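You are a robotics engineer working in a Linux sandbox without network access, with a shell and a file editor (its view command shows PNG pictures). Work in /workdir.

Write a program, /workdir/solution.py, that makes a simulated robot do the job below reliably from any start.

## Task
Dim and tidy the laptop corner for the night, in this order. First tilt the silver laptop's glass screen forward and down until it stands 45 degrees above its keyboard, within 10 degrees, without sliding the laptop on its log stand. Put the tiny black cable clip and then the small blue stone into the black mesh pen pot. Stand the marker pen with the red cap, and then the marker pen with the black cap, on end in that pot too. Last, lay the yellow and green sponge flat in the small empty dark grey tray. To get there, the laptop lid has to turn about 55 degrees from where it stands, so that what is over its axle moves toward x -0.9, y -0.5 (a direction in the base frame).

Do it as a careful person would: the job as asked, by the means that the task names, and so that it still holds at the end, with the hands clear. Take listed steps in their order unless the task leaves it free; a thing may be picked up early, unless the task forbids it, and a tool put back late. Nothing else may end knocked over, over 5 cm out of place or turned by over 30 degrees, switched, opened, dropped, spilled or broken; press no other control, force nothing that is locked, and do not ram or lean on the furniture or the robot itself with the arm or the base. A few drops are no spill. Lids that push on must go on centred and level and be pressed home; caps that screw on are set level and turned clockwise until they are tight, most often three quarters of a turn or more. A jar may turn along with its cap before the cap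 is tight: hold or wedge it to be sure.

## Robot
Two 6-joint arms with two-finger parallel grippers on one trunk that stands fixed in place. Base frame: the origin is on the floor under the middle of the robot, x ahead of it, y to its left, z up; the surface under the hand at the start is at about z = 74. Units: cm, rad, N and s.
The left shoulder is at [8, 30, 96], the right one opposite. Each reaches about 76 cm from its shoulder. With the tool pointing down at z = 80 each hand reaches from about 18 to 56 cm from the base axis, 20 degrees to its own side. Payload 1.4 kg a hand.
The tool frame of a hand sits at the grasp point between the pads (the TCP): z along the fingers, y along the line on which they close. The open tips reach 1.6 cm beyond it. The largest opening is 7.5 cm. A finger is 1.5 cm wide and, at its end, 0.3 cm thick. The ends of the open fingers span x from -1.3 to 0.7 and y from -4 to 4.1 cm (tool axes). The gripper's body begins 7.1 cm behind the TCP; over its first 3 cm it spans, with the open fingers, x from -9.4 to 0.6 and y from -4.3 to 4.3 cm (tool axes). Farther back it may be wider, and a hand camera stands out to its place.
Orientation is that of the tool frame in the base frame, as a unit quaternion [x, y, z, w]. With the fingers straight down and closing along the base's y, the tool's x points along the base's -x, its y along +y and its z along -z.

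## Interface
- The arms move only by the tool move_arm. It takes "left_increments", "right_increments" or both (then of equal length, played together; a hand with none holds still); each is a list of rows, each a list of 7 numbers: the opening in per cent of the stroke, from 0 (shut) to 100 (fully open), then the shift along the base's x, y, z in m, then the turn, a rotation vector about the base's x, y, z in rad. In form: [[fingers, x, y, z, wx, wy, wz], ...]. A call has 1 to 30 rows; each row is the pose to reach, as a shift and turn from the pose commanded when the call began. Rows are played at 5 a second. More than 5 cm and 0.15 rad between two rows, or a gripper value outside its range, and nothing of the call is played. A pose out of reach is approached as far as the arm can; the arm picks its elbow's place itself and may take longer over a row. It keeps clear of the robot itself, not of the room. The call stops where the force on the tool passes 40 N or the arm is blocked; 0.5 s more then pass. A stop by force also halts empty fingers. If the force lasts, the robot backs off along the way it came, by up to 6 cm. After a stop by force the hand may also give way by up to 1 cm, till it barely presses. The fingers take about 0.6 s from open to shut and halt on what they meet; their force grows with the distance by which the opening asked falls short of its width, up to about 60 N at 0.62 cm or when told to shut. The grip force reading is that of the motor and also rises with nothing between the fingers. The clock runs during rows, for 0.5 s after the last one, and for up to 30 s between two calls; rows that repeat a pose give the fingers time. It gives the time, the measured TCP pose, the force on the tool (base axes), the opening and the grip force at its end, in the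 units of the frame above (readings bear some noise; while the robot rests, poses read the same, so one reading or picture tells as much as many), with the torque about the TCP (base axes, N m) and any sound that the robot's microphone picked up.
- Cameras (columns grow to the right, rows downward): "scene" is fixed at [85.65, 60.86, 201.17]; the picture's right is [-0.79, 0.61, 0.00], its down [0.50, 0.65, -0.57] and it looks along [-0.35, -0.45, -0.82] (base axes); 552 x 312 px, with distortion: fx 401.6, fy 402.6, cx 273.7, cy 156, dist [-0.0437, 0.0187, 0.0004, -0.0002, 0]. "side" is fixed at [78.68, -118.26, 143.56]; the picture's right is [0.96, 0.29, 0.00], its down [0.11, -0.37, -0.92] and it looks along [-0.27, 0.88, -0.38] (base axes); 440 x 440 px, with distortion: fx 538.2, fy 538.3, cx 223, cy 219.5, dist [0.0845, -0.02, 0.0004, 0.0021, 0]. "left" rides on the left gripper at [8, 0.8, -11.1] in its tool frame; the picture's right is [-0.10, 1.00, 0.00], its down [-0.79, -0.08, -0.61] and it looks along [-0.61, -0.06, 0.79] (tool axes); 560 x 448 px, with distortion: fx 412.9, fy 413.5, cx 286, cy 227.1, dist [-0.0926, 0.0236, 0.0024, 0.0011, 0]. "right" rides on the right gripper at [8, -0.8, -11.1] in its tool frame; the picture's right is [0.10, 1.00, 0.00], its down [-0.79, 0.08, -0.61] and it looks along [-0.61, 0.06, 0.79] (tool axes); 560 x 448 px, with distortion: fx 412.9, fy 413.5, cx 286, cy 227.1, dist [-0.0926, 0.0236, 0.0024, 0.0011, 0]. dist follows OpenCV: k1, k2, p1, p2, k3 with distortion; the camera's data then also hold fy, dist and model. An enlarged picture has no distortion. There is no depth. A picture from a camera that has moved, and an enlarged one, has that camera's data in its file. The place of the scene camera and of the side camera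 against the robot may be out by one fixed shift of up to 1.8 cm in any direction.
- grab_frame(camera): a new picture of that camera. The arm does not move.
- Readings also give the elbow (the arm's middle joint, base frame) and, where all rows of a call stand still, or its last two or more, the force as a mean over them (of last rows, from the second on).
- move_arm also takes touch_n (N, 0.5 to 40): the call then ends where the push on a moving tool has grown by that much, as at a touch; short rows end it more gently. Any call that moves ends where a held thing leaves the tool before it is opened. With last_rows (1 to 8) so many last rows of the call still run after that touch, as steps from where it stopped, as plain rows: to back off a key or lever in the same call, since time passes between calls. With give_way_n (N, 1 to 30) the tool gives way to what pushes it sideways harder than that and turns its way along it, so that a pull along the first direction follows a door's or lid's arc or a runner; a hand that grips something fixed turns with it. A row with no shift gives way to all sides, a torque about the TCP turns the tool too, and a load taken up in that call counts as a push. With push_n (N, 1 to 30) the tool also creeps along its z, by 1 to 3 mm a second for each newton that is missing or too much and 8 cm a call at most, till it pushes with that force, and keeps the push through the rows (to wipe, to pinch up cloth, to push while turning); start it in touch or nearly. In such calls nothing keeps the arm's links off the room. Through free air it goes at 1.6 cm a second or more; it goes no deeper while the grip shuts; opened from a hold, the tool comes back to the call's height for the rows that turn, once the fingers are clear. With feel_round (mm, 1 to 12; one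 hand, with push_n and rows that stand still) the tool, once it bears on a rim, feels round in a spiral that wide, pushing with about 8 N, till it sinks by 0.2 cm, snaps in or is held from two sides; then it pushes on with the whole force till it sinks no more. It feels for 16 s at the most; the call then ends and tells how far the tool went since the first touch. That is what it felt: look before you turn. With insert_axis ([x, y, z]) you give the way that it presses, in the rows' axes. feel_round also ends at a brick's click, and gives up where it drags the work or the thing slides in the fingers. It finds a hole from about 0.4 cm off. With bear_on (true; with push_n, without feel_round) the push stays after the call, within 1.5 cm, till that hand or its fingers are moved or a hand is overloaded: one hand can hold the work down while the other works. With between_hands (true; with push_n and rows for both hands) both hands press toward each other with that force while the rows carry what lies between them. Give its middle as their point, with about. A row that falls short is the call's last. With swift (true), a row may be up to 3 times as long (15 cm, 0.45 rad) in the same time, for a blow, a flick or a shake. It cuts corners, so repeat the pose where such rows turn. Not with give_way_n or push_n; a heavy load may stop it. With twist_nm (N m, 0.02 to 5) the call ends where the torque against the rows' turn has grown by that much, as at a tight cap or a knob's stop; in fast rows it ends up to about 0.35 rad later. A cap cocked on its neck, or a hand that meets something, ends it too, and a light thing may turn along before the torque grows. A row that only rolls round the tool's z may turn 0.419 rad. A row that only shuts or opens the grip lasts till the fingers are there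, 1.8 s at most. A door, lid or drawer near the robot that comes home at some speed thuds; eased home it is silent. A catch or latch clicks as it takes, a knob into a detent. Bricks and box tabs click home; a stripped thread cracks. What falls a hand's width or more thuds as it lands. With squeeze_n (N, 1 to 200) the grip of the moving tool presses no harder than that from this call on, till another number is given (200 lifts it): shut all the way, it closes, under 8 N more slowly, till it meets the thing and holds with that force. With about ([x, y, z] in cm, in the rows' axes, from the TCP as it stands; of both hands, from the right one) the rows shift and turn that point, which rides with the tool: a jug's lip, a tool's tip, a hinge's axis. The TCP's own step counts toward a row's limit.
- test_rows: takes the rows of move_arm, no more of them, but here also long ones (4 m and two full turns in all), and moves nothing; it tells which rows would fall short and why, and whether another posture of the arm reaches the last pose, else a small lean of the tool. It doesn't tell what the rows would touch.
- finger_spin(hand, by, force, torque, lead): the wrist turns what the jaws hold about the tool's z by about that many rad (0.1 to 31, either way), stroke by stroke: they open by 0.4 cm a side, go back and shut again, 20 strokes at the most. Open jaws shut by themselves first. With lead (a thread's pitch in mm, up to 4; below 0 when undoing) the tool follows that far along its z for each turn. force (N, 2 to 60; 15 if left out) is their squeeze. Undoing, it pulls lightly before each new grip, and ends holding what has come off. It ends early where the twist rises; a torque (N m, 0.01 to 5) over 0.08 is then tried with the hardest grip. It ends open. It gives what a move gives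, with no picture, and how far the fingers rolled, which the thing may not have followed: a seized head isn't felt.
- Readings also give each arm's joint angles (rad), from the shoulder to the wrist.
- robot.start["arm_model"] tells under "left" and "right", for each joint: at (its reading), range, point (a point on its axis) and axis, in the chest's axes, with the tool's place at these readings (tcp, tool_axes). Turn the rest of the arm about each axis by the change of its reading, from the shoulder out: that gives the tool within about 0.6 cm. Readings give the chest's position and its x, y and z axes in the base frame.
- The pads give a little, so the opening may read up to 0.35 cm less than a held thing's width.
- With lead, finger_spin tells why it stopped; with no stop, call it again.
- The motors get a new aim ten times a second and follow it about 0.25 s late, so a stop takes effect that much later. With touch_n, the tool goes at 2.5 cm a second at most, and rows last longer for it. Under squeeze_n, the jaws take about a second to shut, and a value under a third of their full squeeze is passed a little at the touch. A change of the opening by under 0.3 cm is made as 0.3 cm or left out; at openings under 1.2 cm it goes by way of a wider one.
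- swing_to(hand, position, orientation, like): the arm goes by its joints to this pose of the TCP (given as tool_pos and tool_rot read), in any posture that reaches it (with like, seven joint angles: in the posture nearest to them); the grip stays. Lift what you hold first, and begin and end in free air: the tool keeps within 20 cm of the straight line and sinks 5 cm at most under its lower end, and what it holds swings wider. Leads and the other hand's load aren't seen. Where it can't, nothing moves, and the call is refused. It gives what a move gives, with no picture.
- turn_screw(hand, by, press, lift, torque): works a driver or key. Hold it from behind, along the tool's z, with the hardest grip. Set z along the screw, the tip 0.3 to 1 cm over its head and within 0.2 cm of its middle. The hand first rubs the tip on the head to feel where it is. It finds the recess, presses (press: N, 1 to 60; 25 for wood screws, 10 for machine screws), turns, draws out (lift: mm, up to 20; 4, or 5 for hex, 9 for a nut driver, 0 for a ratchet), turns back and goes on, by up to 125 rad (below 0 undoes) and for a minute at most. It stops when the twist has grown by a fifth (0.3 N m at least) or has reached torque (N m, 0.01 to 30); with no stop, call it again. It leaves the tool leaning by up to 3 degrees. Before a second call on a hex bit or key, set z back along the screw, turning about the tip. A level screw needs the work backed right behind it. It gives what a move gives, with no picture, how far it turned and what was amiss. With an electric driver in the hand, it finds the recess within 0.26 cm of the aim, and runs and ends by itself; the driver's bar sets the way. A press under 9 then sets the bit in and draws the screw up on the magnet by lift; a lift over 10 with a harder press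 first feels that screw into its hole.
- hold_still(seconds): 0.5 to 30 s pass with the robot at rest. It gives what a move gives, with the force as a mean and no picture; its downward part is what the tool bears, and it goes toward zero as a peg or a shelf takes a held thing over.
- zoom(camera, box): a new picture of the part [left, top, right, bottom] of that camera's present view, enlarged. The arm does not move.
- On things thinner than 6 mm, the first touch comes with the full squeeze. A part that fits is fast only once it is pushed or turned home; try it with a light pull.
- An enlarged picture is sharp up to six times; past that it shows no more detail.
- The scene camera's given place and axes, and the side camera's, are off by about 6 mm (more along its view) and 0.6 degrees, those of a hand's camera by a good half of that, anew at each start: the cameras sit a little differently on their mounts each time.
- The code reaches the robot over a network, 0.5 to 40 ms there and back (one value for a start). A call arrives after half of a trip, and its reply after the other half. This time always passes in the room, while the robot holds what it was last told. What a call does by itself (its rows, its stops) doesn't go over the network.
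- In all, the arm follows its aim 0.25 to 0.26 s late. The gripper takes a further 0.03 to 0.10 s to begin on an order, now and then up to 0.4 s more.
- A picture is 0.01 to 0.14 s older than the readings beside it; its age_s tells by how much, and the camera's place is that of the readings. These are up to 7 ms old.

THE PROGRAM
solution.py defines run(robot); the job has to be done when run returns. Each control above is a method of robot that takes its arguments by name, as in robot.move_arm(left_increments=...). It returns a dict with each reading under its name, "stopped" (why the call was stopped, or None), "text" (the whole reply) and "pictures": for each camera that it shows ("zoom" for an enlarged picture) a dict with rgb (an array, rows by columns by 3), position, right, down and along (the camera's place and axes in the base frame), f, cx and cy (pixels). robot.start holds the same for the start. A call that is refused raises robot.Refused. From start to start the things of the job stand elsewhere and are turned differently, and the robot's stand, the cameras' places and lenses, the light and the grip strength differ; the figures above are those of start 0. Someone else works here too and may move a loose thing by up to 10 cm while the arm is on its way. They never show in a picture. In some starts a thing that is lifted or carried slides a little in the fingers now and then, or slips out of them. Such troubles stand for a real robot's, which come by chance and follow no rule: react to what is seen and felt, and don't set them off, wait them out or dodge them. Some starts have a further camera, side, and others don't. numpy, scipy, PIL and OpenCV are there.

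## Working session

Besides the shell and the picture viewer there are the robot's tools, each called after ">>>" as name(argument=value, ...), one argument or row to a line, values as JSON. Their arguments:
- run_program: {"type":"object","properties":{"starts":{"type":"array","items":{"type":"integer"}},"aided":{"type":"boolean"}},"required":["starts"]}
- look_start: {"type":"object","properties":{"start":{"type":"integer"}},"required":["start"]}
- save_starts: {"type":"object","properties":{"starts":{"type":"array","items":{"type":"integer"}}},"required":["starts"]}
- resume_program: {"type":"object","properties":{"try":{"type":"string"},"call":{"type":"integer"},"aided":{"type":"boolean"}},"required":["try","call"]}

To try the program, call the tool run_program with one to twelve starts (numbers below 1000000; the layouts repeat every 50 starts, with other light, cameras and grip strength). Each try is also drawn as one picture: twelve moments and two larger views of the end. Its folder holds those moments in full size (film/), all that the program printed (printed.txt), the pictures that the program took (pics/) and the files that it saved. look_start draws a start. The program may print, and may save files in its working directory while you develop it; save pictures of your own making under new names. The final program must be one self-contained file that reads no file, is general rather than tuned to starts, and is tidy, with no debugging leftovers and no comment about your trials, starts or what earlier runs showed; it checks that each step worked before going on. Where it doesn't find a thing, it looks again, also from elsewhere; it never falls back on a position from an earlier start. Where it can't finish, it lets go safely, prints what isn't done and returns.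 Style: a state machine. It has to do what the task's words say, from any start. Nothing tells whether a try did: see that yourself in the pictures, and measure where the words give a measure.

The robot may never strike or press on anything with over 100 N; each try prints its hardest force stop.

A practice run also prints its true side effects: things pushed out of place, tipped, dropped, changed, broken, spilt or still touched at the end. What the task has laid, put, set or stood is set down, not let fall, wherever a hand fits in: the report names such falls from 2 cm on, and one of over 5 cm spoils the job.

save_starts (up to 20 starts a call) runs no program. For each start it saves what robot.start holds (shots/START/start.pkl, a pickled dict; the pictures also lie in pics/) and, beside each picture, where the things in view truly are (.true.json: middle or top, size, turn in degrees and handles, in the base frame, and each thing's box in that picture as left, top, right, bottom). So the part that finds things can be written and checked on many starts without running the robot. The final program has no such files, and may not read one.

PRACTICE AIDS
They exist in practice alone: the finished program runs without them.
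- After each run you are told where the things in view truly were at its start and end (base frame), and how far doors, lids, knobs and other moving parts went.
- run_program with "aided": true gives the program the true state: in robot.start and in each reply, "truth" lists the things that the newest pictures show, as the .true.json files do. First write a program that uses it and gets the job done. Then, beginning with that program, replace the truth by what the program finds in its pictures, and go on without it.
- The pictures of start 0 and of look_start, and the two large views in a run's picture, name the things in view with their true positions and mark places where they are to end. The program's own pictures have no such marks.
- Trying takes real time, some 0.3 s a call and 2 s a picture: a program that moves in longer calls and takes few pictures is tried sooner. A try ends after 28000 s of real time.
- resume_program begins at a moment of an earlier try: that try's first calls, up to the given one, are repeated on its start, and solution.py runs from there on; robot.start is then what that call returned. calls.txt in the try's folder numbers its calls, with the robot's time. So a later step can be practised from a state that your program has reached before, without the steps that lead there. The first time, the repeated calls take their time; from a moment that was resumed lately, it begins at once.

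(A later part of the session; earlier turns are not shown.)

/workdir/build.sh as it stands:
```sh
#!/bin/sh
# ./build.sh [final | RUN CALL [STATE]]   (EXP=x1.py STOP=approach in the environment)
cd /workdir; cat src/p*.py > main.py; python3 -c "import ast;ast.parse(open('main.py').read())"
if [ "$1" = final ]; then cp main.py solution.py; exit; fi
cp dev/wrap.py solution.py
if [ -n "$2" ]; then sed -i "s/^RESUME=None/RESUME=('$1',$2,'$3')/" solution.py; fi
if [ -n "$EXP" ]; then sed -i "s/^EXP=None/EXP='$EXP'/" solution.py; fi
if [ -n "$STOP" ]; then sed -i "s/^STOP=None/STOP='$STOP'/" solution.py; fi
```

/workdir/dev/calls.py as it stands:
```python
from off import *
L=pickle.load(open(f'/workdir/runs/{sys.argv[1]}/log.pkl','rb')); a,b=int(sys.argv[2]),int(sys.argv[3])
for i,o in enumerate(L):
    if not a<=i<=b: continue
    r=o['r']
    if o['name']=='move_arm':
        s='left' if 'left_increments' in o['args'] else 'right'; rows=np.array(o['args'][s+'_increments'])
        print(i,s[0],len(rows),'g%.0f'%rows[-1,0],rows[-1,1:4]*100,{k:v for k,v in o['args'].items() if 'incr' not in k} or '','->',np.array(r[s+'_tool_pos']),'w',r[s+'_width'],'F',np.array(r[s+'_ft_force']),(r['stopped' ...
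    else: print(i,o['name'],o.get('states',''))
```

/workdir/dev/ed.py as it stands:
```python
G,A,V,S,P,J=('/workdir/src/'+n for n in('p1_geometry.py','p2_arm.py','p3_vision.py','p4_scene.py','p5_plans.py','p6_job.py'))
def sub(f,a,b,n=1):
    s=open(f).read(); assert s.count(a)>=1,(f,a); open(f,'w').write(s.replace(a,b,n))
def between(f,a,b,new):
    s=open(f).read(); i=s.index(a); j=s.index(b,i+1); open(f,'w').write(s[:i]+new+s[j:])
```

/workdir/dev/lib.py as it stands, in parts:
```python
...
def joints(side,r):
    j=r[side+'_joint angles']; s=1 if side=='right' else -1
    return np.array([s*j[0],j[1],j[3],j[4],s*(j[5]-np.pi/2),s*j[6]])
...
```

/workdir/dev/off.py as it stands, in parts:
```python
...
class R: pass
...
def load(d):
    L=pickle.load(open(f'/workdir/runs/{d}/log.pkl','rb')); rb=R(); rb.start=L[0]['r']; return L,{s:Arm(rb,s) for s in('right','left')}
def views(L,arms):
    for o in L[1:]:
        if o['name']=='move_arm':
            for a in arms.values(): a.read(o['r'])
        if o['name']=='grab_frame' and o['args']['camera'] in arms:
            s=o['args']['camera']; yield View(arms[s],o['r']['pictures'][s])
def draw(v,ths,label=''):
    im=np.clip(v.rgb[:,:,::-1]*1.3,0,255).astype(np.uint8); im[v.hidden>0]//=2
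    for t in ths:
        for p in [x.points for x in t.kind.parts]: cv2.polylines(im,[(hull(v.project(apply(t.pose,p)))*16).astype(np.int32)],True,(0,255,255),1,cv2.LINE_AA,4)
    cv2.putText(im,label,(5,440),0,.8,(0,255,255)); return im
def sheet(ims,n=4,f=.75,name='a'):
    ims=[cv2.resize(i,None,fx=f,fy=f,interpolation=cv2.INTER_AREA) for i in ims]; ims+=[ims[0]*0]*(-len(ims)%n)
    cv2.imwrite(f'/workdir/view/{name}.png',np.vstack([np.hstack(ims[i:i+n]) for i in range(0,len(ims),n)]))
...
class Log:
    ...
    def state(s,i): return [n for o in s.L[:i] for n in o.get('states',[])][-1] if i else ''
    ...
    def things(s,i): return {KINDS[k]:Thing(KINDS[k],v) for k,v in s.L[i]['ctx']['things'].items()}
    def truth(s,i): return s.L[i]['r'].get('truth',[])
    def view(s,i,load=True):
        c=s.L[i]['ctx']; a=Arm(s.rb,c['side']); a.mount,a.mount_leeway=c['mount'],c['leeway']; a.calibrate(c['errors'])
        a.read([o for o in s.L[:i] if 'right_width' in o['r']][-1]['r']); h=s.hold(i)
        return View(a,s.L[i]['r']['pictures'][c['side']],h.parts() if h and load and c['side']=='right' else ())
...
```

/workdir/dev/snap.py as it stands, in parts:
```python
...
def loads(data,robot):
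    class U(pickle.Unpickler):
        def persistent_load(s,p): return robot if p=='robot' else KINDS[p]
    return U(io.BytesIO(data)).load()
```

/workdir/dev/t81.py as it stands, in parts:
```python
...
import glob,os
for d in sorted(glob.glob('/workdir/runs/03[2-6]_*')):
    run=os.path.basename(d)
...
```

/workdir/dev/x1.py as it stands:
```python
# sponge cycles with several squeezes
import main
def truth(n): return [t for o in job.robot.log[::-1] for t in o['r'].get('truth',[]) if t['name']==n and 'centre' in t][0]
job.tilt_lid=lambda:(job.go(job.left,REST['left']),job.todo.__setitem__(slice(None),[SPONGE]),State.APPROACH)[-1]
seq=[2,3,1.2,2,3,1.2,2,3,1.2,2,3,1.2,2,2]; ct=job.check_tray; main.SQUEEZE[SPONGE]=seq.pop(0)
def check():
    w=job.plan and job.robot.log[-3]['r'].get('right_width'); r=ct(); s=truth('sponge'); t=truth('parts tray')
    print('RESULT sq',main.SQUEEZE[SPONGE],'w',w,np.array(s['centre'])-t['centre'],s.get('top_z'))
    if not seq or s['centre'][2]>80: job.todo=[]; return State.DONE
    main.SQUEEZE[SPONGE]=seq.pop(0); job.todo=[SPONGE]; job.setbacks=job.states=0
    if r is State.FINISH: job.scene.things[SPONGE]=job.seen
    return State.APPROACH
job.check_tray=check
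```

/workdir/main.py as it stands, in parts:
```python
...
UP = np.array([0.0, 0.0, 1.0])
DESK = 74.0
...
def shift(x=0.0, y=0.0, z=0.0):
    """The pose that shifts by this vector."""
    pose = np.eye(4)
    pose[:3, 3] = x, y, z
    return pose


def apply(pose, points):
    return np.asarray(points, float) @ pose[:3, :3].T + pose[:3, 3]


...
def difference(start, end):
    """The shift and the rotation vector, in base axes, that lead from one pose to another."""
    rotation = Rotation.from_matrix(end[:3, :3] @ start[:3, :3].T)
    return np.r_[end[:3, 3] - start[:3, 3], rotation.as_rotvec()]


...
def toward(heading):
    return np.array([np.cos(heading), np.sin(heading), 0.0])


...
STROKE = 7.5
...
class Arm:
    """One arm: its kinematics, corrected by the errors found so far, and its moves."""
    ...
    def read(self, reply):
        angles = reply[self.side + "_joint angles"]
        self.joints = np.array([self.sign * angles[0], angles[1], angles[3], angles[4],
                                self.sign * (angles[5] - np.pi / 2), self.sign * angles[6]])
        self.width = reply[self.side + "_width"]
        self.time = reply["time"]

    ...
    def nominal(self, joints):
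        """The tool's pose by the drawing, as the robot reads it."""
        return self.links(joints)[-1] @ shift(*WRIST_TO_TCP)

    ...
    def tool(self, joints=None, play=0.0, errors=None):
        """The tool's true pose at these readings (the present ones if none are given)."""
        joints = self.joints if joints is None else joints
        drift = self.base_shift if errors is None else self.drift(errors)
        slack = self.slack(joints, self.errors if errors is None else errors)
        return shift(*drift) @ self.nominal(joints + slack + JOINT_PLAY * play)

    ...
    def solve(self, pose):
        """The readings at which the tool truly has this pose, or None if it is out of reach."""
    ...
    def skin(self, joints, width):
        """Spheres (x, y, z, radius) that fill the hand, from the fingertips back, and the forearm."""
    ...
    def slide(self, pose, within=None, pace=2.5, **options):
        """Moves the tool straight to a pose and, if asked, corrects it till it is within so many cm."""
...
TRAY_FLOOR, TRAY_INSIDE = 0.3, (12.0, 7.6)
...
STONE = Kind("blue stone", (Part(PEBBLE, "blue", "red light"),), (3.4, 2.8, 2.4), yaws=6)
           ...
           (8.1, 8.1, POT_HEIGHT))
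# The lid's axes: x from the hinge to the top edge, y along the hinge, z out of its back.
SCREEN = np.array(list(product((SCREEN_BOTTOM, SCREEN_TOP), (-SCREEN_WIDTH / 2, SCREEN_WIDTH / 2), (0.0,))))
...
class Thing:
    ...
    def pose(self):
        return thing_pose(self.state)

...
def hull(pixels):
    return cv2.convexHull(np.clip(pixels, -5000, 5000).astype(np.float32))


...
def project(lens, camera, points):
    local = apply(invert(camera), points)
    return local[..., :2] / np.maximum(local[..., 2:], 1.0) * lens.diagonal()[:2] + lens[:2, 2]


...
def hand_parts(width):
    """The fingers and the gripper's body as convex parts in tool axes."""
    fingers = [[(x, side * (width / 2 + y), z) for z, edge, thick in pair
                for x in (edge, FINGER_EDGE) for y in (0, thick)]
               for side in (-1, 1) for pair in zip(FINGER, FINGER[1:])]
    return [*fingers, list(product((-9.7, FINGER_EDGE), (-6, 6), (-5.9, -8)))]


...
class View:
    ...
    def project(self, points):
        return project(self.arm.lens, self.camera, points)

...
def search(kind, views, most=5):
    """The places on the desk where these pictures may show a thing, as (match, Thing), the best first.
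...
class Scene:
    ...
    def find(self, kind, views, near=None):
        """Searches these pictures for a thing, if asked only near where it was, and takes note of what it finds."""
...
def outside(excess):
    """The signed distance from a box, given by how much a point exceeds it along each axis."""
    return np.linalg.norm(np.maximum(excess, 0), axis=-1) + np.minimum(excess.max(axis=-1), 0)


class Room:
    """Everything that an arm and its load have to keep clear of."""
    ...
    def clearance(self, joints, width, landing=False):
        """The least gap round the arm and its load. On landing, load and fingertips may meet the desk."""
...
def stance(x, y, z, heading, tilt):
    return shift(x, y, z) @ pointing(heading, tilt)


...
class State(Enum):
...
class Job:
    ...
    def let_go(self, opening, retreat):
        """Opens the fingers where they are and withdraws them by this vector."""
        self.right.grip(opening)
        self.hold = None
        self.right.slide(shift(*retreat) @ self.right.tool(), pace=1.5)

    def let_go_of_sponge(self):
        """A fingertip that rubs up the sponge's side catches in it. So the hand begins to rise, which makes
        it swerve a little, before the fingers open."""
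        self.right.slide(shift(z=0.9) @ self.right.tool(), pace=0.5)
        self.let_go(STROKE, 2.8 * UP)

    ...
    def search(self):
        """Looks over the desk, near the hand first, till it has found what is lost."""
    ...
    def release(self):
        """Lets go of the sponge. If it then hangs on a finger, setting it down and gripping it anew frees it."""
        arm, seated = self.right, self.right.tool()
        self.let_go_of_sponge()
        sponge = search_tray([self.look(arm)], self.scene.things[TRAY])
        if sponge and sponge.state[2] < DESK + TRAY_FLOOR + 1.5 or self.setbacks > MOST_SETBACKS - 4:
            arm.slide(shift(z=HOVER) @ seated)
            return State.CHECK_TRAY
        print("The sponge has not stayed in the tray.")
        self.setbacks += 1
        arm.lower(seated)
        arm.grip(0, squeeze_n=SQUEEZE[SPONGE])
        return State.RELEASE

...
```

>>> resume_program(
  try="036_start1",
  call=169,
  aided=true,
)

```text
start 1: the program ran to its end; ended at 978 s after 264 calls; force stops 0; side effects: cell tray was pushed out of place; picture: runs/038_start1/film.png
truly, at the start (base frame, cm): laptop lid middle [59.0, 22.9, 95.8], turned to 100.1 degrees (shut 0.0, open 125.0); cable clip middle [32.4, -33.3, 75.1], turned 166.0 degrees; pen pot middle [55.2, -15.9, 78.9], turned 16.0 degrees; blue stone middle [29.0, -19.5, 75.2], turned 29.0 degrees; marker pen middle [42.4, -33.8, 74.9], turned 54.0 degrees; pen pot top [55.2, -15.9, 74.4], turned 16.0 degrees; marker pen middle [46.0, -15.0, 74.9], turned -90.0 degrees; sponge middle [37.8, -14.9, 75.6]; parts tray top [56.6, -30.5, 74.3], turned -97.0 degrees; laptop control key middle [39.7, 27.0, 84.2], slid to -0.0 (shut 0.0, open 0.2);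 laptop shift key middle [42.1, 27.1, 84.2], slid to -0.0 (shut 0.0, open 0.2); laptop caps key middle [43.5, 29.2, 84.2], slid to -0.0 (shut 0.0, open 0.2); laptop function key middle [40.8, 25.1, 84.2], slid to -0.0 (shut 0.0, open 0.2); laptop a key middle [44.6, 27.3, 84.2], slid to -0.0 (shut 0.0, open 0.2); laptop tab key middle [45.3, 30.2, 84.2], slid to -0.0 (shut 0.0, open 0.2); laptop z key middle [43.8, 24.3, 84.2], slid to -0.0 (shut 0.0, open 0.2)
truly, at the end (base frame, cm): laptop lid middle [50.3, 17.9, 92.6], turned to 44.0 degrees (shut 0.0, open 125.0); cable clip middle [54.1, -15.2, 75.1], turned 161.0 degrees; pen pot middle [56.1, -15.3, 78.9], turned 16.0 degrees; blue stone middle [57.4, -16.5, 75.6], turned -82.0 degrees; marker pen middle [56.6, -13.2, 81.2], turned 69.0 degrees; pen pot top [56.1, -15.3, 74.4], turned 16.0 degrees; marker pen middle [55.1, -17.4, 81.1], turned 41.0 degrees; sponge middle [48.7, -30.4, 76.0]; parts tray top [48.3, -30.2, 74.3], turned -97.0 degrees; parts tray middle [48.3, -30.2, 74.8], turned -97.0 degrees; midi keyboard low a key middle [68.0, -28.7, 79.4], turned to -0.0 degrees (shut 0.0, open 3.0); midi keyboard tenor d key middle [67.6, -35.8, 79.4], turned to -0.0 degrees (shut 0.0, open 3.0); midi keyboard low g key middle [68.0, -26.4, 79.4], turned to -0.0 degrees (shut 0.0, open 3.0); midi keyboard low b key middle [68.7, -31.2, 79.4], turned to -0.0 degrees (shut 0.0, open 3.0); midi keyboard tenor c key middle [68.8, -33.3, 79.4], turned to -0.0 degrees (shut 0.0, open 3.0); midi keyboard low f key middle [68.7, -23.9, 79.4], turned to -0.0 degrees (shut 0.0, open 3.0)
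truly, parts that move: laptop lid turns from 0 (shut) to 125 (open) degrees: 100.1 at the start, 44 to 100.1 on the way, 44 at the end; laptop control key slides from 0 (shut) to 2 (open) mm: -0 at the start, -0 to -0 on the way, -0 at the end; laptop shift key slides from 0 (shut) to 2 (open) mm: -0 at the start, -0 to -0 on the way, -0 at the end; laptop caps key slides from 0 (shut) to 2 (open) mm: -0 at the start, -0 to -0 on the way, -0 at the end; laptop function key slides from 0 (shut) to 2 (open) mm: -0 at the start, -0 to -0 on the way, -0 at the end; laptop a key slides from 0 (shut) to 2 (open) mm: -0 at the start, -0 to -0 on the way, -0 at the end; laptop tab key slides from 0 (shut) to 2 (open) mm: -0 at the start, -0 to -0 on the way, -0 at the end; laptop z key slides from 0 (shut) to 2 (open) mm: -0 at the start, -0 to -0 on the way, -0 at the end
{'OPENBLAS_NUM_THREADS': '1', 'OMP_NUM_THREADS': '1'} 2
cpu 4 calls 265 MB 115
```

```bash
cd /workdir; cat runs/038_start1/trace.txt | cut -c1-300
```

```text
T 0 1 [0. 0. 0.] [-0.1  0.5  4.3] rock [ 0.3 -0.5  1.2] 
T 1 -1 [-1.   0.1  0. ] [0.2 0.2 1.2] 
T 2 1 [-1.4  0.1  0. ] [0.4 1.  1.8] along [ 0.5 -0.6  1.2] 
T 3 -1 [-2.6  0.1  0. ] [-0.   0.1  1.2] 
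T 4 1 [-2.3  0.1  0. ] [0.1 0.6 1.2] 
T 5 -1 [-2.8  0.1  0. ] [ 0.1 -0.7  1.2] 
T 6 1 [-3.   0.1  0. ] [0.  0.5 1.2] 
T 7 -1 [-3.8  0.1  0. ] [ 0.1 -0.5  1.2] 
T 8 1 [-4.2  0.1  0. ] [ 0.1 -0.1  2.4] squeeze [0.2 0.3 1.2] 
T 9 -1 [-4.6  0.1  0. ] [ 0.1 -0.5  1.2] 
T 10 1 [-4.7  0.2  0. ] [0.2 0.1 2.5] rock [ 0.4 -0.7  1.2] 
T 11 -1 [-5.1  0.2  0. ] [-0.1 -0.4  1.2] 
T 12 1 [-5.1  0.3  0. ] [-0.   0.1  2.4] along [-0.   0.1  1.2] 
T 13 -1 [-5.6  0.3  0. ] [ 0.1 -0.3  1.2] 
T 14 1 [-5.6  0.3  0. ] [0.2 0.4 1.2] 
T 15 -1 [-6.4  0.3  0. ] [-0.1 -0.6  1.2] 
T 16 1 [-6.7  0.3  0. ] [0.  0.7 3.3] squeeze [ 0.2 -0.1  1.2] 
T 17 -1 [-7.1  0.3  0. ] [ 0.1 -0.5  1.2] 
T 18 1 [-7.1  0.3  0. ] [0.1 0.7 3.2] rock [ 0.9 -1.1  2.3] along [ 1.5 -0.8  2.2] squeeze [0.4 0.1 1.2] 
T 19 -1 [-7.6  0.2  0. ] [ 0.  -0.4  1.2] 
T 20 1 [-7.8  0.2  0. ] [-0.   0.4  3.3] along [-0.  -0.5  1.2] 
T 21 -1 [-8.3  0.3  0. ] [-0.2 -0.4  1.2] 
```

```bash
cd /workdir; grep -h "lean" runs/022_start62/printed.txt runs/021_start62/printed.txt | cut -c1-300 | grep -o "lean.*"; cat > /tmp/e.py <<'E'
from ed import *
sub(J,"sponge.state[2] < DESK + TRAY_FLOOR + 1.5 or","sponge.state[2] < DESK + TRAY_FLOOR + 0.7 or")
between(J,'''        """A fingertip that rubs up''','''    # The lid''','''        """A fingertip that rubs up the sponge's side catches in it, and the hand swerves toward the robot as
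        it begins to rise. So it begins before the fingers open, and goes on a little outward."""
        self.right.slide(shift(z=0.9) @ self.right.tool(), pace=0.5)
        self.let_go(STROKE, 2.8 * UP + 0.25 * toward(self.right.joints[0]))

''')
E
PYTHONPATH=dev python3 /tmp/e.py; ./build.sh; cd dev; python3 calls.py 036_start1 58 76; python3 - <<'E'
from off import *
G=Log('036_start1')
for i in (60,62,69,71): print(i,[ (t['centre'],t['yaw']) for t in G.truth(i) if t['name']=='blue stone'], G.things(i)[STONE].state)
E
grep -o "approach \[[0-9]* t[0-9]*\] grasp Setback.*" ../runs/036_start53/trace.txt
```

```text
lean 0.1 y [1. 0. 0.]
lean 0.1 y [ 1. -0.  0.]
58 grab_frame ['approach']
59 r 17 g75 [-22.92  -8.64  -6.64]  -> [ 26.28 -19.9   84.71] w 5.7 F [ 1.7  0.3 -0.1]  
60 grab_frame 
61 r 6 g75 [ 2.48  0.98 -2.57]  -> [ 28.36 -19.06  82.1 ] w 5.7 F [-3.4 -1.3  0.3]  
62 grab_frame ['grasp']
63 r 6 g75 [-0.29 -0.14 -2.1 ] {'touch_n': 18.0} -> [ 28.53 -19.01  80.49] w 5.7 F [-0.5  1.   1.8]  
64 r 6 g75 [ 0.04  0.13 -1.95] {'touch_n': 18.0} -> [ 28.53 -18.85  78.36] w 5.7 F [-0.1 -0.6  0.8]  
65 r 6 g75 [ 0.2  -0.3  -2.03] {'touch_n': 18.0} -> [ 28.6  -18.96  78.04] w 5.7 F [-0.2  0.8  1.5]  
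66 r 5 g75 [0.53 0.3  1.94]  -> [ 28.62 -18.91  79.47] w 5.7 F [ 0.6  0.2 -2.1]  ['recover']
67 r 10 g75 [ 0.   -0.    6.02]  -> [ 28.85 -18.86  85.48] w 5.7 F [ 0.4 -0.3 -2.4]  ['approach']
68 r 26 g75 [-0.8   0.22 -0.67]  -> [ 28.08 -18.7   85.02] w 5.7 F [-1.7 -2.7 -0.4]  
69 grab_frame 
70 r 6 g75 [ 0.12 -0.36 -3.19]  -> [ 28.44 -18.71  82.03] w 5.7 F [0.6 0.4 1.4]  
71 grab_frame ['grasp']
72 r 6 g75 [-0.01 -0.25 -1.95] {'touch_n': 18.0} -> [ 28.43 -18.87  80.14] w 5.7 F [-0.7 -1.5  1.8]  
73 r 6 g75 [-0.06  0.19 -1.89] {'touch_n': 18.0} -> [ 28.38 -18.85  78.37] w 5.7 F [-1.1  0.7  2.2]  
74 r 6 g75 [ 0.04  0.01 -2.25] {'touch_n': 18.0} -> [ 28.33 -18.79  76.08] w 5.7 F [ 0.2 -0.4  1.7]  
75 r 4 g0 [0. 0. 0.] {'squeeze_n': 25} -> [ 28.35 -18.81  76.02] w 3.15 F [-0.1 -0.5  0.7]  
76 r 10 g0 [0.48 0.26 6.8 ]  -> [ 28.47 -18.8   82.38] w 3.15 F [-1.5  1.4 -2.4]  ['aim']
60 [([29.0, -19.5, 75.2], 29.0)] [ 28.91 -19.01  74.     0.46  -0.  ]
62 [([29.0, -19.5, 75.2], 29.0)] [ 28.93 -18.99  74.     0.48   0.  ]
69 [([29.0, -19.5, 75.2], 29.0)] [ 28.98 -19.01  74.01   0.5    0.  ]
71 [([29.0, -19.5, 75.2], 29.0)] [ 28.96 -18.99  74.01   0.46   0.  ]
approach [62 t180] grasp Setback in GRASP: the fingers did not get round the blue stone
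approach [69 t197] grasp Setback in GRASP: the fingers did not get round the blue stone
```

```bash
cd /workdir/dev; python3 calls.py 036_start53 58 84;  cat > t83.py <<'E'
from off import *
import zlib,snap
ims=[]
for a in sys.argv[1:]:
    run,call=a.split(':'); call=int(call); G=Log(run); v=G.view(call)
    D=snap.loads(zlib.decompress(pickle.load(open(f'/workdir/runs/{run}/snaps.pkl','rb'))[call][0][1]),R()); P=D['plan']; A=D['right']; k=D['todo'][0]; th=D['scene'].things[k]
    im=draw(v,[th],a)
    for part in hand_parts(P.opening)[:12:6]: cv2.polylines(im,[(hull(v.project(apply(P.pose,part)))*16).astype(np.int32)],True,(0,0,255),1,cv2.LINE_AA,4)
    ims.append(im); print(a,'joints',A.solve(P.pose),'z',P.pose[:3,2],'y',P.pose[:3,1],'open',P.opening,'pos',P.pose[:3,3],'err',A.errors[:6],'clear',Room(D['scene'],A,None,(k,)).clearance(A.solve(P.pose),P.opening,True))
sheet(ims,3,.75)
E
python3 t83.py 036_start1:62 036_start1:71 036_start53:62 036_start53:69 036_start53:78
```

```text
58 r 30 g75 [-16.03  -3.22  -3.67]  -> [ 29.18 -15.65  87.33] w 5.71 F [ 2.1  2.4 -0.6]  
59 r 9 g75 [-2.09 -0.19 -1.49]  -> [ 27.17 -15.89  85.89] w 5.71 F [1.1 3.  0.8]  
60 grab_frame 
61 r 10 g75 [ 0.89 -0.6  -3.9 ]  -> [ 28.16 -16.29  83.45] w 5.71 F [-1.5  0.7  1.6]  
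62 grab_frame ['grasp']
63 r 6 g75 [-0.16  0.22 -3.03] {'touch_n': 18.0} -> [ 28.1  -16.29  83.36] w 5.71 F [-0.9 -0.1  1.9]  
64 r 5 g75 [0.27 0.29 2.82]  -> [ 28.2  -16.3   85.49] w 5.71 F [ 0.4  0.4 -2.6]  ['recover', 'approach']
65 r 30 g75 [-3.41 -1.71 -0.09]  -> [ 24.87 -17.89  85.64] w 5.71 F [-1.4  0.  -1. ]  
66 r 10 g75 [0.71 1.59 0.06]  -> [ 25.42 -16.35  85.7 ] w 5.71 F [-0.3 -0.1 -0.6]  
67 grab_frame 
68 r 6 g75 [ 2.46 -0.97 -4.38]  -> [ 28.25 -17.07  81.8 ] w 5.71 F [-0.1 -0.8  1.4]  
69 grab_frame ['grasp']
70 r 6 g75 [ 0.04  0.17 -1.68] {'touch_n': 18.0} -> [ 28.25 -16.93  80.02] w 5.71 F [1.  0.2 1.7]  
71 r 6 g75 [ 0.07  0.05 -1.74] {'touch_n': 18.0} -> [ 28.47 -16.77  78.34] w 5.71 F [0.  1.  1.9]  
72 r 6 g75 [-0.13 -0.15 -2.28] {'touch_n': 18.0} -> [ 28.47 -16.77  78.33] w 5.71 F [0.  0.5 2. ]  
73 r 5 g75 [0.65 0.41 2.36]  -> [ 28.7  -16.6   80.23] w 5.71 F [ 2.   1.9 -1.4]  ['recover']
74 r 10 g75 [-0.03 -0.02  6.06]  -> [ 28.7  -16.59  86.15] w 5.71 F [-0.5 -1.7 -1.5]  ['approach']
75 r 30 g75 [-0.59 -0.53 -0.25]  -> [ 28.33 -17.22  86.26] w 5.71 F [-2.4 -2.  -0.4]  
76 r 6 g75 [-0.03  0.61  0.15]  -> [ 28.51 -16.42  86.45] w 5.71 F [1.3 1.3 0.3]  
77 grab_frame 
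78 r 6 g75 [-0.28  0.05 -4.66]  -> [ 28.2  -16.31  82.05] w 5.71 F [-0.6 -0.2  1.3]  
79 grab_frame ['grasp']
80 r 6 g75 [ 0.51 -0.41 -1.83] {'touch_n': 18.0} -> [ 28.61 -16.64  80.13] w 5.71 F [-0.6  1.1  1. ]  
81 r 6 g75 [-0.23  0.25 -1.8 ] {'touch_n': 18.0} -> [ 28.5  -16.49  78.32] w 5.71 F [0.1 0.4 2.5]  
82 r 6 g75 [ 0.14 -0.12 -2.21] {'touch_n': 18.0} -> [ 28.6  -16.52  76.15] w 5.71 F [-0.4  1.   2.4]  
83 r 4 g0 [0. 0. 0.] {'squeeze_n': 25} -> [ 28.51 -16.62  75.96] w 2.95 F [-1.8  0.5  1.4]  
84 r 10 g0 [0.3  0.64 7.02]  -> [ 28.38 -16.27  82.49] w 2.95 F [-0.2  0.5 -2.8]  ['aim']
036_start1:62 joints [ 0.44  0.22  2.59 -0.01 -0.02  0.02] z [ 0.25  0.12 -0.96] y [-0.44  0.9  -0.  ] open 5.6 pos [ 29.   -19.12  76.03] err [ 0.2  -0.83  0.33  1.28  0.33 -0.71] clear 2.564433327142227
036_start1:71 joints [ 0.62  0.26  2.58  0.26 -0.01 -1.94] z [-0. -0. -1.] y [-0.52 -0.85  0.  ] open 5.6 pos [ 28.98 -18.93  75.91] err [ 0.18 -0.92  0.44  1.28  0.33 -0.68] clear 2.867929355725707
036_start53:62 joints [ 0.91  0.32  2.63  0.09  0.31 -1.92] z [ 0.26 -0.1  -0.96] y [-0.36 -0.93 -0.  ] open 5.6 pos [ 28.08 -16.84  76.05] err [-0.76 -0.74  0.89  0.27 -1.05  0.74] clear 2.465564547265774
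036_start53:69 joints [0.57 0.29 2.48 0.16 0.25 0.79] z [ 0.27 -0.07 -0.96] y [0.27 0.96 0.  ] open 5.6 pos [ 28.33 -16.92  76.04] err [-0.66 -0.83  1.32  0.22 -1.    0.77] clear 1.03255810091493Traceback (most recent call last):
  File "/workdir/dev/t83.py", line 5, in <module>
    run,call=a.split(':'); call=int(call); G=Log(run); v=G.view(call)
                                                         ~~~~~~^^^^^^
  File "/workdir/dev/off.py", line 75, in view
    c=s.L[i]['ctx']; a=Arm(s.rb,c['side']); a.mount,a.mount_leeway=c['mount'],c['leeway']; a.calibrate(c['errors'])
      ~~~~~~^^^^^^^
KeyError: 'ctx'
```

```bash
cd /workdir/dev; python3 - <<'E'
from off import *
for run,cs in (('036_start53',(61,63,72)),('036_start1',(65,))):
    G=Log(run)
    for c in cs: print(run,c,G.L[c]['r']['text'][:330].replace('\n',' | '),G.L[c]['r']['time']-[o for o in G.L[:c] if 'time' in o['r']][-1]['r']['time'],'\n')
E
cat > t84.py <<'E'
# calls whose reply says something special
from off import *
import glob,os,collections,re
C=collections.Counter(); ex={}
for d in sorted(glob.glob('/workdir/runs/03[2-6]_*')+glob.glob('/workdir/runs/02[3-7]_*')):
    run=os.path.basename(d)
    try: G=Log(run)
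    except Exception: continue
    for i,o in enumerate(G.L[1:],1):
        if o['name']=='move_arm':
            t=o['r']['text'].split('time:')[0]; k=re.sub(r'[-\d.]+','#',t)[:200]; C[k]+=1; ex.setdefault(k,[]).append(f'{run}:{i}')
for k,n in C.most_common(): print(n,repr(k),ex[k][:12] if n<100 else '')
E
python3 t84.py
```

```text
036_start53 61 time: 179.6 | left_tool_pos: [24.11, 48.1, 97.94] | left_tool_rot: [-0.342, 0.935, 0.034, 0.092] | left_ft_force: [1.7, 0.3, 0.7] | left_ft_torque: [0.05, 0.0, 0.03] | left_width: 0.0 | left_finger_force: 43.7 | left_joint angles: [-0.78, -0.075, 0.0, 1.883, 1.138, 1.557, -0.077] | left_elbow: [6.01, 29.99, 122.28] | right_tool_pos: [28.16, -16.2 2.5 

036_start53 63 time: 180.8 | left_tool_pos: [24.11, 48.1, 97.94] | left_tool_rot: [-0.342, 0.935, 0.034, 0.092] | left_ft_force: [1.2, 0.8, -0.5] | left_ft_torque: [0.01, -0.01, 0.03] | left_width: 0.0 | left_finger_force: 43.7 | left_joint angles: [-0.78, -0.075, 0.0, 1.883, 1.138, 1.557, -0.077] | left_elbow: [6.01, 29.99, 122.28] | right_tool_pos: [28.1, -16 1.200000000000017 

036_start53 72 time: 202.4 | left_tool_pos: [24.08, 48.08, 97.95] | left_tool_rot: [-0.342, 0.935, 0.034, 0.092] | left_ft_force: [1.2, -0.3, -0.1] | left_ft_torque: [0.06, 0.0, 0.04] | left_width: 0.0 | left_finger_force: 43.3 | left_joint angles: [-0.782, -0.075, 0.0, 1.885, 1.138, 1.557, -0.077] | left_elbow: [6.01, 29.99, 122.28] | right_tool_pos: [28.47, - 0.9000000000000057 

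036_start1 65 time: 185.7 | left_tool_pos: [24.53, 47.07, 97.63] | left_tool_rot: [-0.363, 0.929, 0.006, 0.075] | left_ft_force: [1.6, 1.9, 0.1] | left_ft_torque: [0.06, 0.01, 0.01] | left_width: 0.0 | left_finger_force: 44.2 | left_joint angles: [-0.771, -0.04, 0.0, 1.866, 1.175, 1.524, -0.024] | left_elbow: [6.68, 30.7, 122.38] | right_tool_pos: [28.6, -18.9 0.8999999999999773 

6996 '' 
```

```bash
cd /workdir/dev; python3 - <<'E'
from off import *
for run,cs in (('036_start53',(61,63,72)),('036_start1',(65,))):
    G=Log(run)
    for c in cs: t=G.L[c]['r']['text']; print(run,c,t[t.find('right_joint'):].replace('\n',' | ')[:700],'\n')
E
sed -i "s/t=o\['r'\]\['text'\].split('time:')\[0\]/t=' | '.join(l for l in o['r']['text'].split('\\\\n') if not re.match(r'(time|left_|right_|chest|truth)',l))/" t84.py; python3 t84.py | cut -c1-520
```

```text
036_start53 61 right_joint angles: [0.909, 0.023, 0.0, 2.541, 0.489, 1.885, -1.911] | right_elbow: [7.6, -28.01, 122.39] | right hand out of reach, approached as far as the arm can: row 7 (row 7: the arm would meet the robot's body; short by 0.5 cm and 0.0 rad) | right joints allow a turn about the tool's z of: [0.0, 0.0] | chest position: [0.01, -0.0, 96.01] | chest axes: [[1.0, 0.0, 0.0], [0.0, 1.0, 0.0], [0.0, 0.0, 1.0]] 

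036_start53 63 right_joint angles: [0.911, 0.026, 0.0, 2.541, 0.489, 1.885, -1.911] | right_elbow: [7.71, -27.9, 122.4] | right hand out of reach, approached as far as the arm can: row 2 (row 2: the arm would meet the robot's body; short by 1.6 cm and 0.0 rad) | right joints allow a turn about the tool's z of: [0.0, 0.0] | chest position: [0.01, -0.0, 96.01] | chest axes: [[1.0, 0.0, 0.0], [0.0, 1.0, 0.0], [0.0, 0.0, 1.0]] 

036_start53 72 right_joint angles: [0.574, 0.213, 0.0, 2.454, 0.267, 1.822, 0.789] | right_elbow: [12.37, -25.9, 121.78] | right hand out of reach, approached as far as the arm can: row 2 (row 2: the arm would meet the robot's body; short by 1.1 cm and 0.0 rad) | right joints allow a turn about the tool's z of: [1.222, 0.0] | chest position: [0.01, -0.0, 96.01] | chest axes: [[1.0, 0.0, 0.0], [0.0, 1.0, 0.0], [0.0, 0.0, 1.0]] 

036_start1 65 right_joint angles: [0.438, 0.15, 0.0, 2.571, 0.087, 1.552, 0.021] | right_elbow: [11.41, -27.49, 122.11] | right hand out of reach, approached as far as the arm can: row 2 (row 2: the arm would meet the robot's body; short by 0.7 cm and 0.0 rad) | right joints allow a turn about the tool's z of: [0.0, -1.92] | chest position: [-0.01, 0.0, 96.02] | chest axes: [[1.0, 0.0, 0.0], [0.0, 1.0, 0.0], [0.0, 0.0, 1.0]] 

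6151 "right joints allow a turn about the tool's z of: [#, #]" 
786 "left joints allow a turn about the tool's z of: [#, #]" 
29 "right joints allow a turn about the tool's z of: [#, #] | stops so far: #" ['032_start14:229', '032_start14:232', '032_start14:233', '032_start14:235', '032_start14:236', '032_start14:237', '032_start14:239', '032_start14:240', '032_start14:241', '032_start14:243', '032_start14:244', '032_start14:245']
9 "right hand out of reach, approached as far as the arm can: row # (row #: the arm would meet the other arm; short by # cm and # rad) | right joints allow a turn about the tool's z of: [#, #]" ['032_start14:171', '032_start14:172', '032_start14:174', '032_start14:176', '032_start14:187', '032_start14:189', '032_start14:190', '032_start14:192', '036_start53:129']
6 "right joints allow a turn about the tool's z of: [#, #] | stopped in row # (right hand): the held thing left the tool; the commanded pose is now the measured one" ['024_start16:90', '032_start6:59', '034_start26:69', '034_start26:147', '034_start29:91', '035_start34:68']
5 "right hand out of reach, approached as far as the arm can: row # (row #: the arm can't take that pose from this posture; short by # cm and # rad) | right joints allow a turn about the tool's z of: [#," ['024_start23:147', '027_start13:124', '027_start38:77', '035_start36:108', '036_start36:113']
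5 "right hand out of reach, approached as far as the arm can: row # (row #: the arm would meet the robot's body; short by # cm and # rad) | right joints allow a turn about the tool's z of: [#, #]" ['027_start5:41', '036_start1:65', '036_start53:61', '036_start53:63', '036_start53:72']
3 "left joints allow a turn about the tool's z of: [#, #] | stops so far: #" ['032_start14:230', '032_start14:231', '032_start14:267']
1 "right hand out of reach, approached as far as the arm can: row # (row #: joint # at its end (# is at the shoulder); short by # cm and # rad) | right joints allow a turn about the tool's z of: [#, #]" ['025_start19:31']
1 "right joints allow a turn about the tool's z of: [#, #] | stops so far: # | stopped in row # (right hand): the arm was blocked; the commanded pose is now the measured one" ['032_start14:228']
```

```bash
cd /workdir/dev; ls ../runs/036_start53/film | head -30; python3 - <<'E'
from off import *
a=cv2.imread('/workdir/start0/pics/000_side.png'); b=cv2.imread('/workdir/start0/pics/000_scene.png')
import glob
f=sorted(glob.glob('/workdir/runs/036_start53/film/*'))
c=cv2.imread(f[3]); print(c.shape,a.shape,b.shape)
h=520
r=lambda i:cv2.resize(i,None,fx=h/i.shape[0],fy=h/i.shape[0])
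cv2.imwrite('/workdir/view/a.png',np.hstack([r(a),r(c)]))
for run,c in (('027_start5',41),('036_start1',65),('036_start53',61),('036_start53',72)):
    G=Log(run); A=Arm(G.rb,'right'); A.read(G.L[c]['r']); S=A.skin(A.joints,5.6)
    d=np.linalg.norm(S[:,:2]-A.base[:2],axis=1)-S[:,3]; e=np.linalg.norm(S[:,:2],axis=1)-S[:,3]
    print(run,c,A.joints,'col',S[d[:-7].argmin()],d[:-7].min().round(1),'trunk',S[e.argmin()],e.min().round(1),'minx',S[(S[:-7,0]-S[:-7,3]).argmin()])
E
```

```text
00_0s.png
01_21s.png
02_77s.png
03_104s.png
04_135s.png
05_162s.png
06_216s.png
07_262s.png
08_330s.png
09_399s.png
10_495s.png
11_563s.png
(400, 640, 3) (440, 440, 3) (312, 552, 3)
027_start5 41 [0.44 0.16 2.54 0.23 0.16 0.79] col [ 16.64 -16.45  88.34   2.1 ] 15.1 trunk [ 16.64 -16.45  88.34   2.1 ] 21.3 minx [ 16.64 -16.45  88.34   2.1 ]
036_start1 65 [ 0.44  0.15  2.57  0.09 -0.02  0.02] col [ 18.06 -24.86  87.51   2.1 ] 11.0 trunk [ 11.38 -27.48 122.1    4.  ] 25.7 minx [ 18.06 -24.86  87.51   2.1 ]
036_start53 61 [ 0.91  0.02  2.54  0.49  0.31 -1.91] col [ 17.35 -16.71  86.74   1.23] 16.2 trunk [ 18.91 -13.43 105.15   4.  ] 19.2 minx [ 17.43 -15.61  89.05   1.7 ]
036_start53 72 [0.57 0.21 2.45 0.27 0.25 0.79] col [ 16.8  -14.41  87.97   2.1 ] 16.9 trunk [ 16.8  -14.41  87.97   2.1 ] 20.0 minx [ 16.8  -14.41  87.97   2.1 ]
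```

View /workdir/view/a.png

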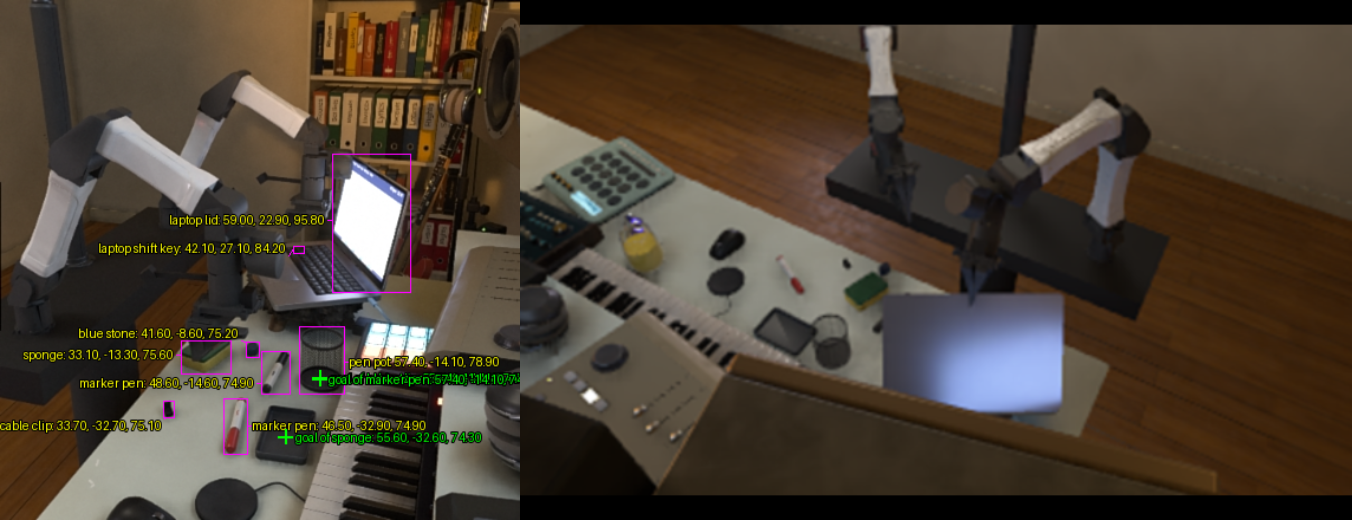

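```bash
cd /workdir; cat > dev/x7.py <<'E'
# map the keep-out zone of the robot's body
import re
def survey():
    a=job.right; rng=np.random.default_rng(0); out=[]; here=a.nominal(a.joints); a.width=5.6
    while len(out)<260:
        x,y,h,t=rng.uniform(17,33),rng.uniform(-50,-4),rng.uniform(-2.2,2.2),rng.uniform(-.45,.6)
        if len(out)%4==3: h,t,x=rng.uniform(-.8,.8),rng.uniform(.6,1.5),rng.uniform(26,44)
        P=[stance(x,y,z,h,t) for z in np.arange(97,75,-.8)]; Js=[a.solve(p) for p in P]
        n=next((i for i,j in enumerate(Js) if j is None),len(P))
        if n<6: continue
        rows=[[75,*difference(here,a.nominal(j))*[.01,.01,.01,1,1,1]] for j in Js[:n]]
        try: r=job.robot.test_rows(right_increments=np.array(rows).tolist())
        except job.robot.Refused as e: print(e); continue
        out.append((np.array(Js[:n]),r['text']))
    pickle.dump(out,open('body.pkl','wb')); job.todo=[]; return State.DONE
job.survey=survey
E
EXP=x7.py ./build.sh
```

```text
(no output)
```

>>> run_program(
  starts=[0],
  aided=true,
)

```text
start 0: the program ran to its end; ended at 21 s after 260 calls; force stops 0; side effects: none; picture: runs/039_start0/film.png
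truly, at the start (base frame, cm): laptop lid middle [59.0, 22.9, 95.8], turned to 100.1 degrees (shut 0.0, open 125.0); cable clip middle [33.7, -32.7, 75.1], turned 128.0 degrees; pen pot middle [57.4, -14.1, 78.9], turned 97.0 degrees; blue stone middle [41.6, -8.6, 75.2], turned 84.0 degrees; marker pen middle [46.5, -32.9, 74.9], turned -79.0 degrees; pen pot top [57.4, -14.1, 74.4], turned 97.0 degrees; marker pen middle [48.6, -14.6, 74.9], turned 90.0 degrees; sponge middle [33.1, -13.3, 75.6]; parts tray top [55.6, -32.6, 74.3], turned -84.0 degrees; laptop control key middle [39.7, 27.0, 84.2], slid to -0.0 (shut 0.0, open 0.2); laptop caps key middle [43.5, 29.2, 84.2], slid to -0.0 (shut 0.0, open 0.2); laptop shift key middle [42.1, 27.1, 84.2], slid to -0.0 (shut 0.0, open 0.2); laptop function key middle [40.8, 25.1, 84.2], slid to -0.0 (shut 0.0, open 0.2); laptop tab key middle [45.3, 30.2, 84.2], slid to -0.0 (shut 0.0, open 0.2); laptop a key middle [44.6, 27.3, 84.2], slid to -0.0 (shut 0.0, open 0.2); laptop q key middle [46.4, 28.3, 84.2], slid to -0.0 (shut 0.0, open 0.2)
truly, at the end (base frame, cm): laptop lid middle [59.0, 22.9, 95.8], turned to 100.1 degrees (shut 0.0, open 125.0); cable clip middle [33.7, -32.7, 75.1], turned 128.0 degrees; pen pot middle [57.4, -14.1, 78.9], turned 97.0 degrees; blue stone middle [41.6, -8.6, 75.2], turned 84.0 degrees; marker pen middle [46.5, -32.9, 74.9], turned -79.0 degrees; pen pot top [57.4, -14.1, 74.4], turned 97.0 degrees; marker pen middle [48.6, -14.6, 74.9], turned 90.0 degrees; sponge middle [33.1, -13.3, 75.6]; parts tray top [55.6, -32.6, 74.3], turned -84.0 degrees; laptop control key middle [39.7, 27.0, 84.2], slid to -0.0 (shut 0.0, open 0.2); laptop caps key middle [43.5, 29.2, 84.2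], slid to -0.0 (shut 0.0, open 0.2); laptop shift key middle [42.1, 27.1, 84.2], slid to -0.0 (shut 0.0, open 0.2); laptop function key middle [40.8, 25.1, 84.2], slid to -0.0 (shut 0.0, open 0.2); laptop tab key middle [45.3, 30.2, 84.2], slid to -0.0 (shut 0.0, open 0.2); laptop a key middle [44.6, 27.3, 84.2], slid to -0.0 (shut 0.0, open 0.2); laptop q key middle [46.4, 28.3, 84.2], slid to -0.0 (shut 0.0, open 0.2)
truly, parts that move: laptop lid turns from 0 (shut) to 125 (open) degrees: 100.1 at the start, 100.1 to 100.1 on the way, 100.1 at the end; laptop control key slides from 0 (shut) to 2 (open) mm: -0 at the start, -0 to -0 on the way, -0 at the end; laptop caps key slides from 0 (shut) to 2 (open) mm: -0 at the start, -0 to -0 on the way, -0 at the end; laptop shift key slides from 0 (shut) to 2 (open) mm: -0 at the start, -0 to -0 on the way, -0 at the end; laptop function key slides from 0 (shut) to 2 (open) mm: -0 at the start, -0 to -0 on the way, -0 at the end; laptop tab key slides from 0 (shut) to 2 (open) mm: -0 at the start, -0 to -0 on the way, -0 at the end; laptop a key slides from 0 (shut) to 2 (open) mm: -0 at the start, -0 to -0 on the way, -0 at the end; laptop q key slides from 0 (shut) to 2 (open) mm: -0 at the start, -0 to -0 on the way, -0 at the end
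{'OPENBLAS_NUM_THREADS': '1', 'OMP_NUM_THREADS': '1'} 2
cpu 11 calls 261 MB 111
```

```bash
cd /workdir; python3 - <<'E'
import pickle,re,collections
O=pickle.load(open('runs/039_start0/body.pkl','rb'))
C=collections.Counter(re.sub(r'[-\d.]+','#',t)[:140] for _,t in O)
for k,n in C.most_common(8): print(n,repr(k))
print([t for _,t in O if 'body' in t][0][:900])
E
```

```text
177 'every row is in reach'
16 "right hand would fall short: row #, #, #, #, #, #, #, #, #, #, #, #, #, #, # (row #: the arm would meet the robot's body; short by # cm and "
6 "right hand would fall short: row #, #, #, #, # (row #: the arm would meet the robot's body; short by # cm and # rad; no clear posture reache"
6 "right hand would fall short: row #, #, #, #, #, # (row #: the arm would meet the robot's body; short by # cm and # rad; no clear posture rea"
5 "right hand would fall short: row #, # (row #: the arm would meet the robot's body; short by # cm and # rad; no clear posture reaches the las"
4 "right hand would fall short: row #, #, #, #, #, #, #, #, #, #, #, #, #, #, #, # (row #: the arm would meet the robot's body; short by # cm a"
4 "right hand would fall short: row #, #, #, #, #, #, #, #, #, # (row #: the arm would meet the robot's body; short by # cm and # rad; no clear"
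4 "right hand would fall short: row #, #, #, # (row #: the arm would meet the robot's body; short by # cm and # rad; no clear posture reaches t"
right hand would fall short: row 20, 21, 22, 23, 24, 25, 26, 27, 28 (row 20: the arm would meet the robot's body; short by 0.4 cm and 0.0 rad; no clear posture reaches the last pose from here; it does with the tool turned by [-0.384, 0.209, -0.297] rad about the base axes)
```

```bash
cd /workdir/dev; cat > t85.py <<'E'
from off import *
import re
O=pickle.load(open('/workdir/runs/039_start0/body.pkl','rb')); G=Log('039_start0'); A=Arm(G.rb,'right')
ok=[];bad=[]
for Js,t in O:
    m=re.search(r'\(row (\d+): the arm would meet the robot.s body',t)
    if 'short' in t and not m: print(t[:200]); continue
    n=int(m.group(1))-1 if m else len(Js)
    ok+=[A.skin(j,5.6) for j in Js[:n]]
    if m: bad.append(A.skin(Js[n],5.6))
ok,bad=np.array(ok),np.array(bad); print(len(ok),len(bad))
def gap(S,front,top,half,bottom=66): return (outside(np.abs(S[...,:3]-[front-18,0,(top+bottom)/2])-[18,half,(top-bottom)/2])-S[...,3]).min(axis=1)
res=[]
for f,t,h,b in product(np.arange(12,17.1,.5),np.arange(85,92.1,.5),(36,38,40,42,50),(66,)):
    g,k=gap(ok[::2],f,t,h,b),gap(bad,f,t,h,b); res.append(((g<k.max()).sum(),f,t,h,k.max().round(2),k.min().round(2),np.percentile(k,90).round(2),g.min().round(2)))
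for r in sorted(res)[:10]: print(np.array(r))
print('now',np.sort(gap(bad,13,86,50))[::-1][:12], gap(ok,13,86,50).min())
_,f,t,h,*_=sorted(res)[0]
k=gap(bad,f,t,h)
for i in np.argsort(-k)[:6]:
    S=bad[i]; d=outside(np.abs(S[:,:3]-[f-18,0,(t+66)/2])-[18,h,(t-66)/2])-S[:,3]; print(k[i].round(2),d.argmin(),len(S),S[d.argmin()])
E
python3 t85.py
```

```text
5922 83
[1419.     16.5    92.     38.      5.11   -6.97    2.99   -6.17]
[1419.     17.     92.     38.      4.76   -6.97    2.91   -6.17]
[1444.     12.     92.     38.      8.69   -6.97    5.39   -6.17]
[1446.     16.     92.     38.      5.55   -6.97    3.08   -6.17]
[1450.     13.     92.     36.      8.41   -6.97    5.6    -6.17]
[1455.     15.5    92.     38.      6.     -6.97    3.23   -6.17]
[1456.     12.     92.     36.      9.18   -6.97    6.32   -6.17]
[1462.     13.5    92.     36.      8.03   -6.97    5.15   -6.17]
[1464.     12.5    92.     38.      8.34   -6.97    4.95   -6.17]
[1465.     12.5    92.     36.      8.8    -6.97    5.99   -6.17]
now [11.76 11.21 10.38  9.92  9.5   9.32  8.93  8.79  8.7   8.28  7.21  6.49] -4.8673919900891605
5.11 14 95 [ 21.27 -37.36  94.73   0.38]
5.09 2 95 [ 20.13 -39.36  95.58   0.18]
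4.0 2 95 [ 16.27 -40.19  95.56   0.18]
3.84 81 95 [ 18.63 -43.12  77.69   1.7 ]
3.68 15 95 [ 20.12 -39.8   92.38   0.38]
3.52 2 95 [ 17.44 -37.09  95.58   0.18]
```

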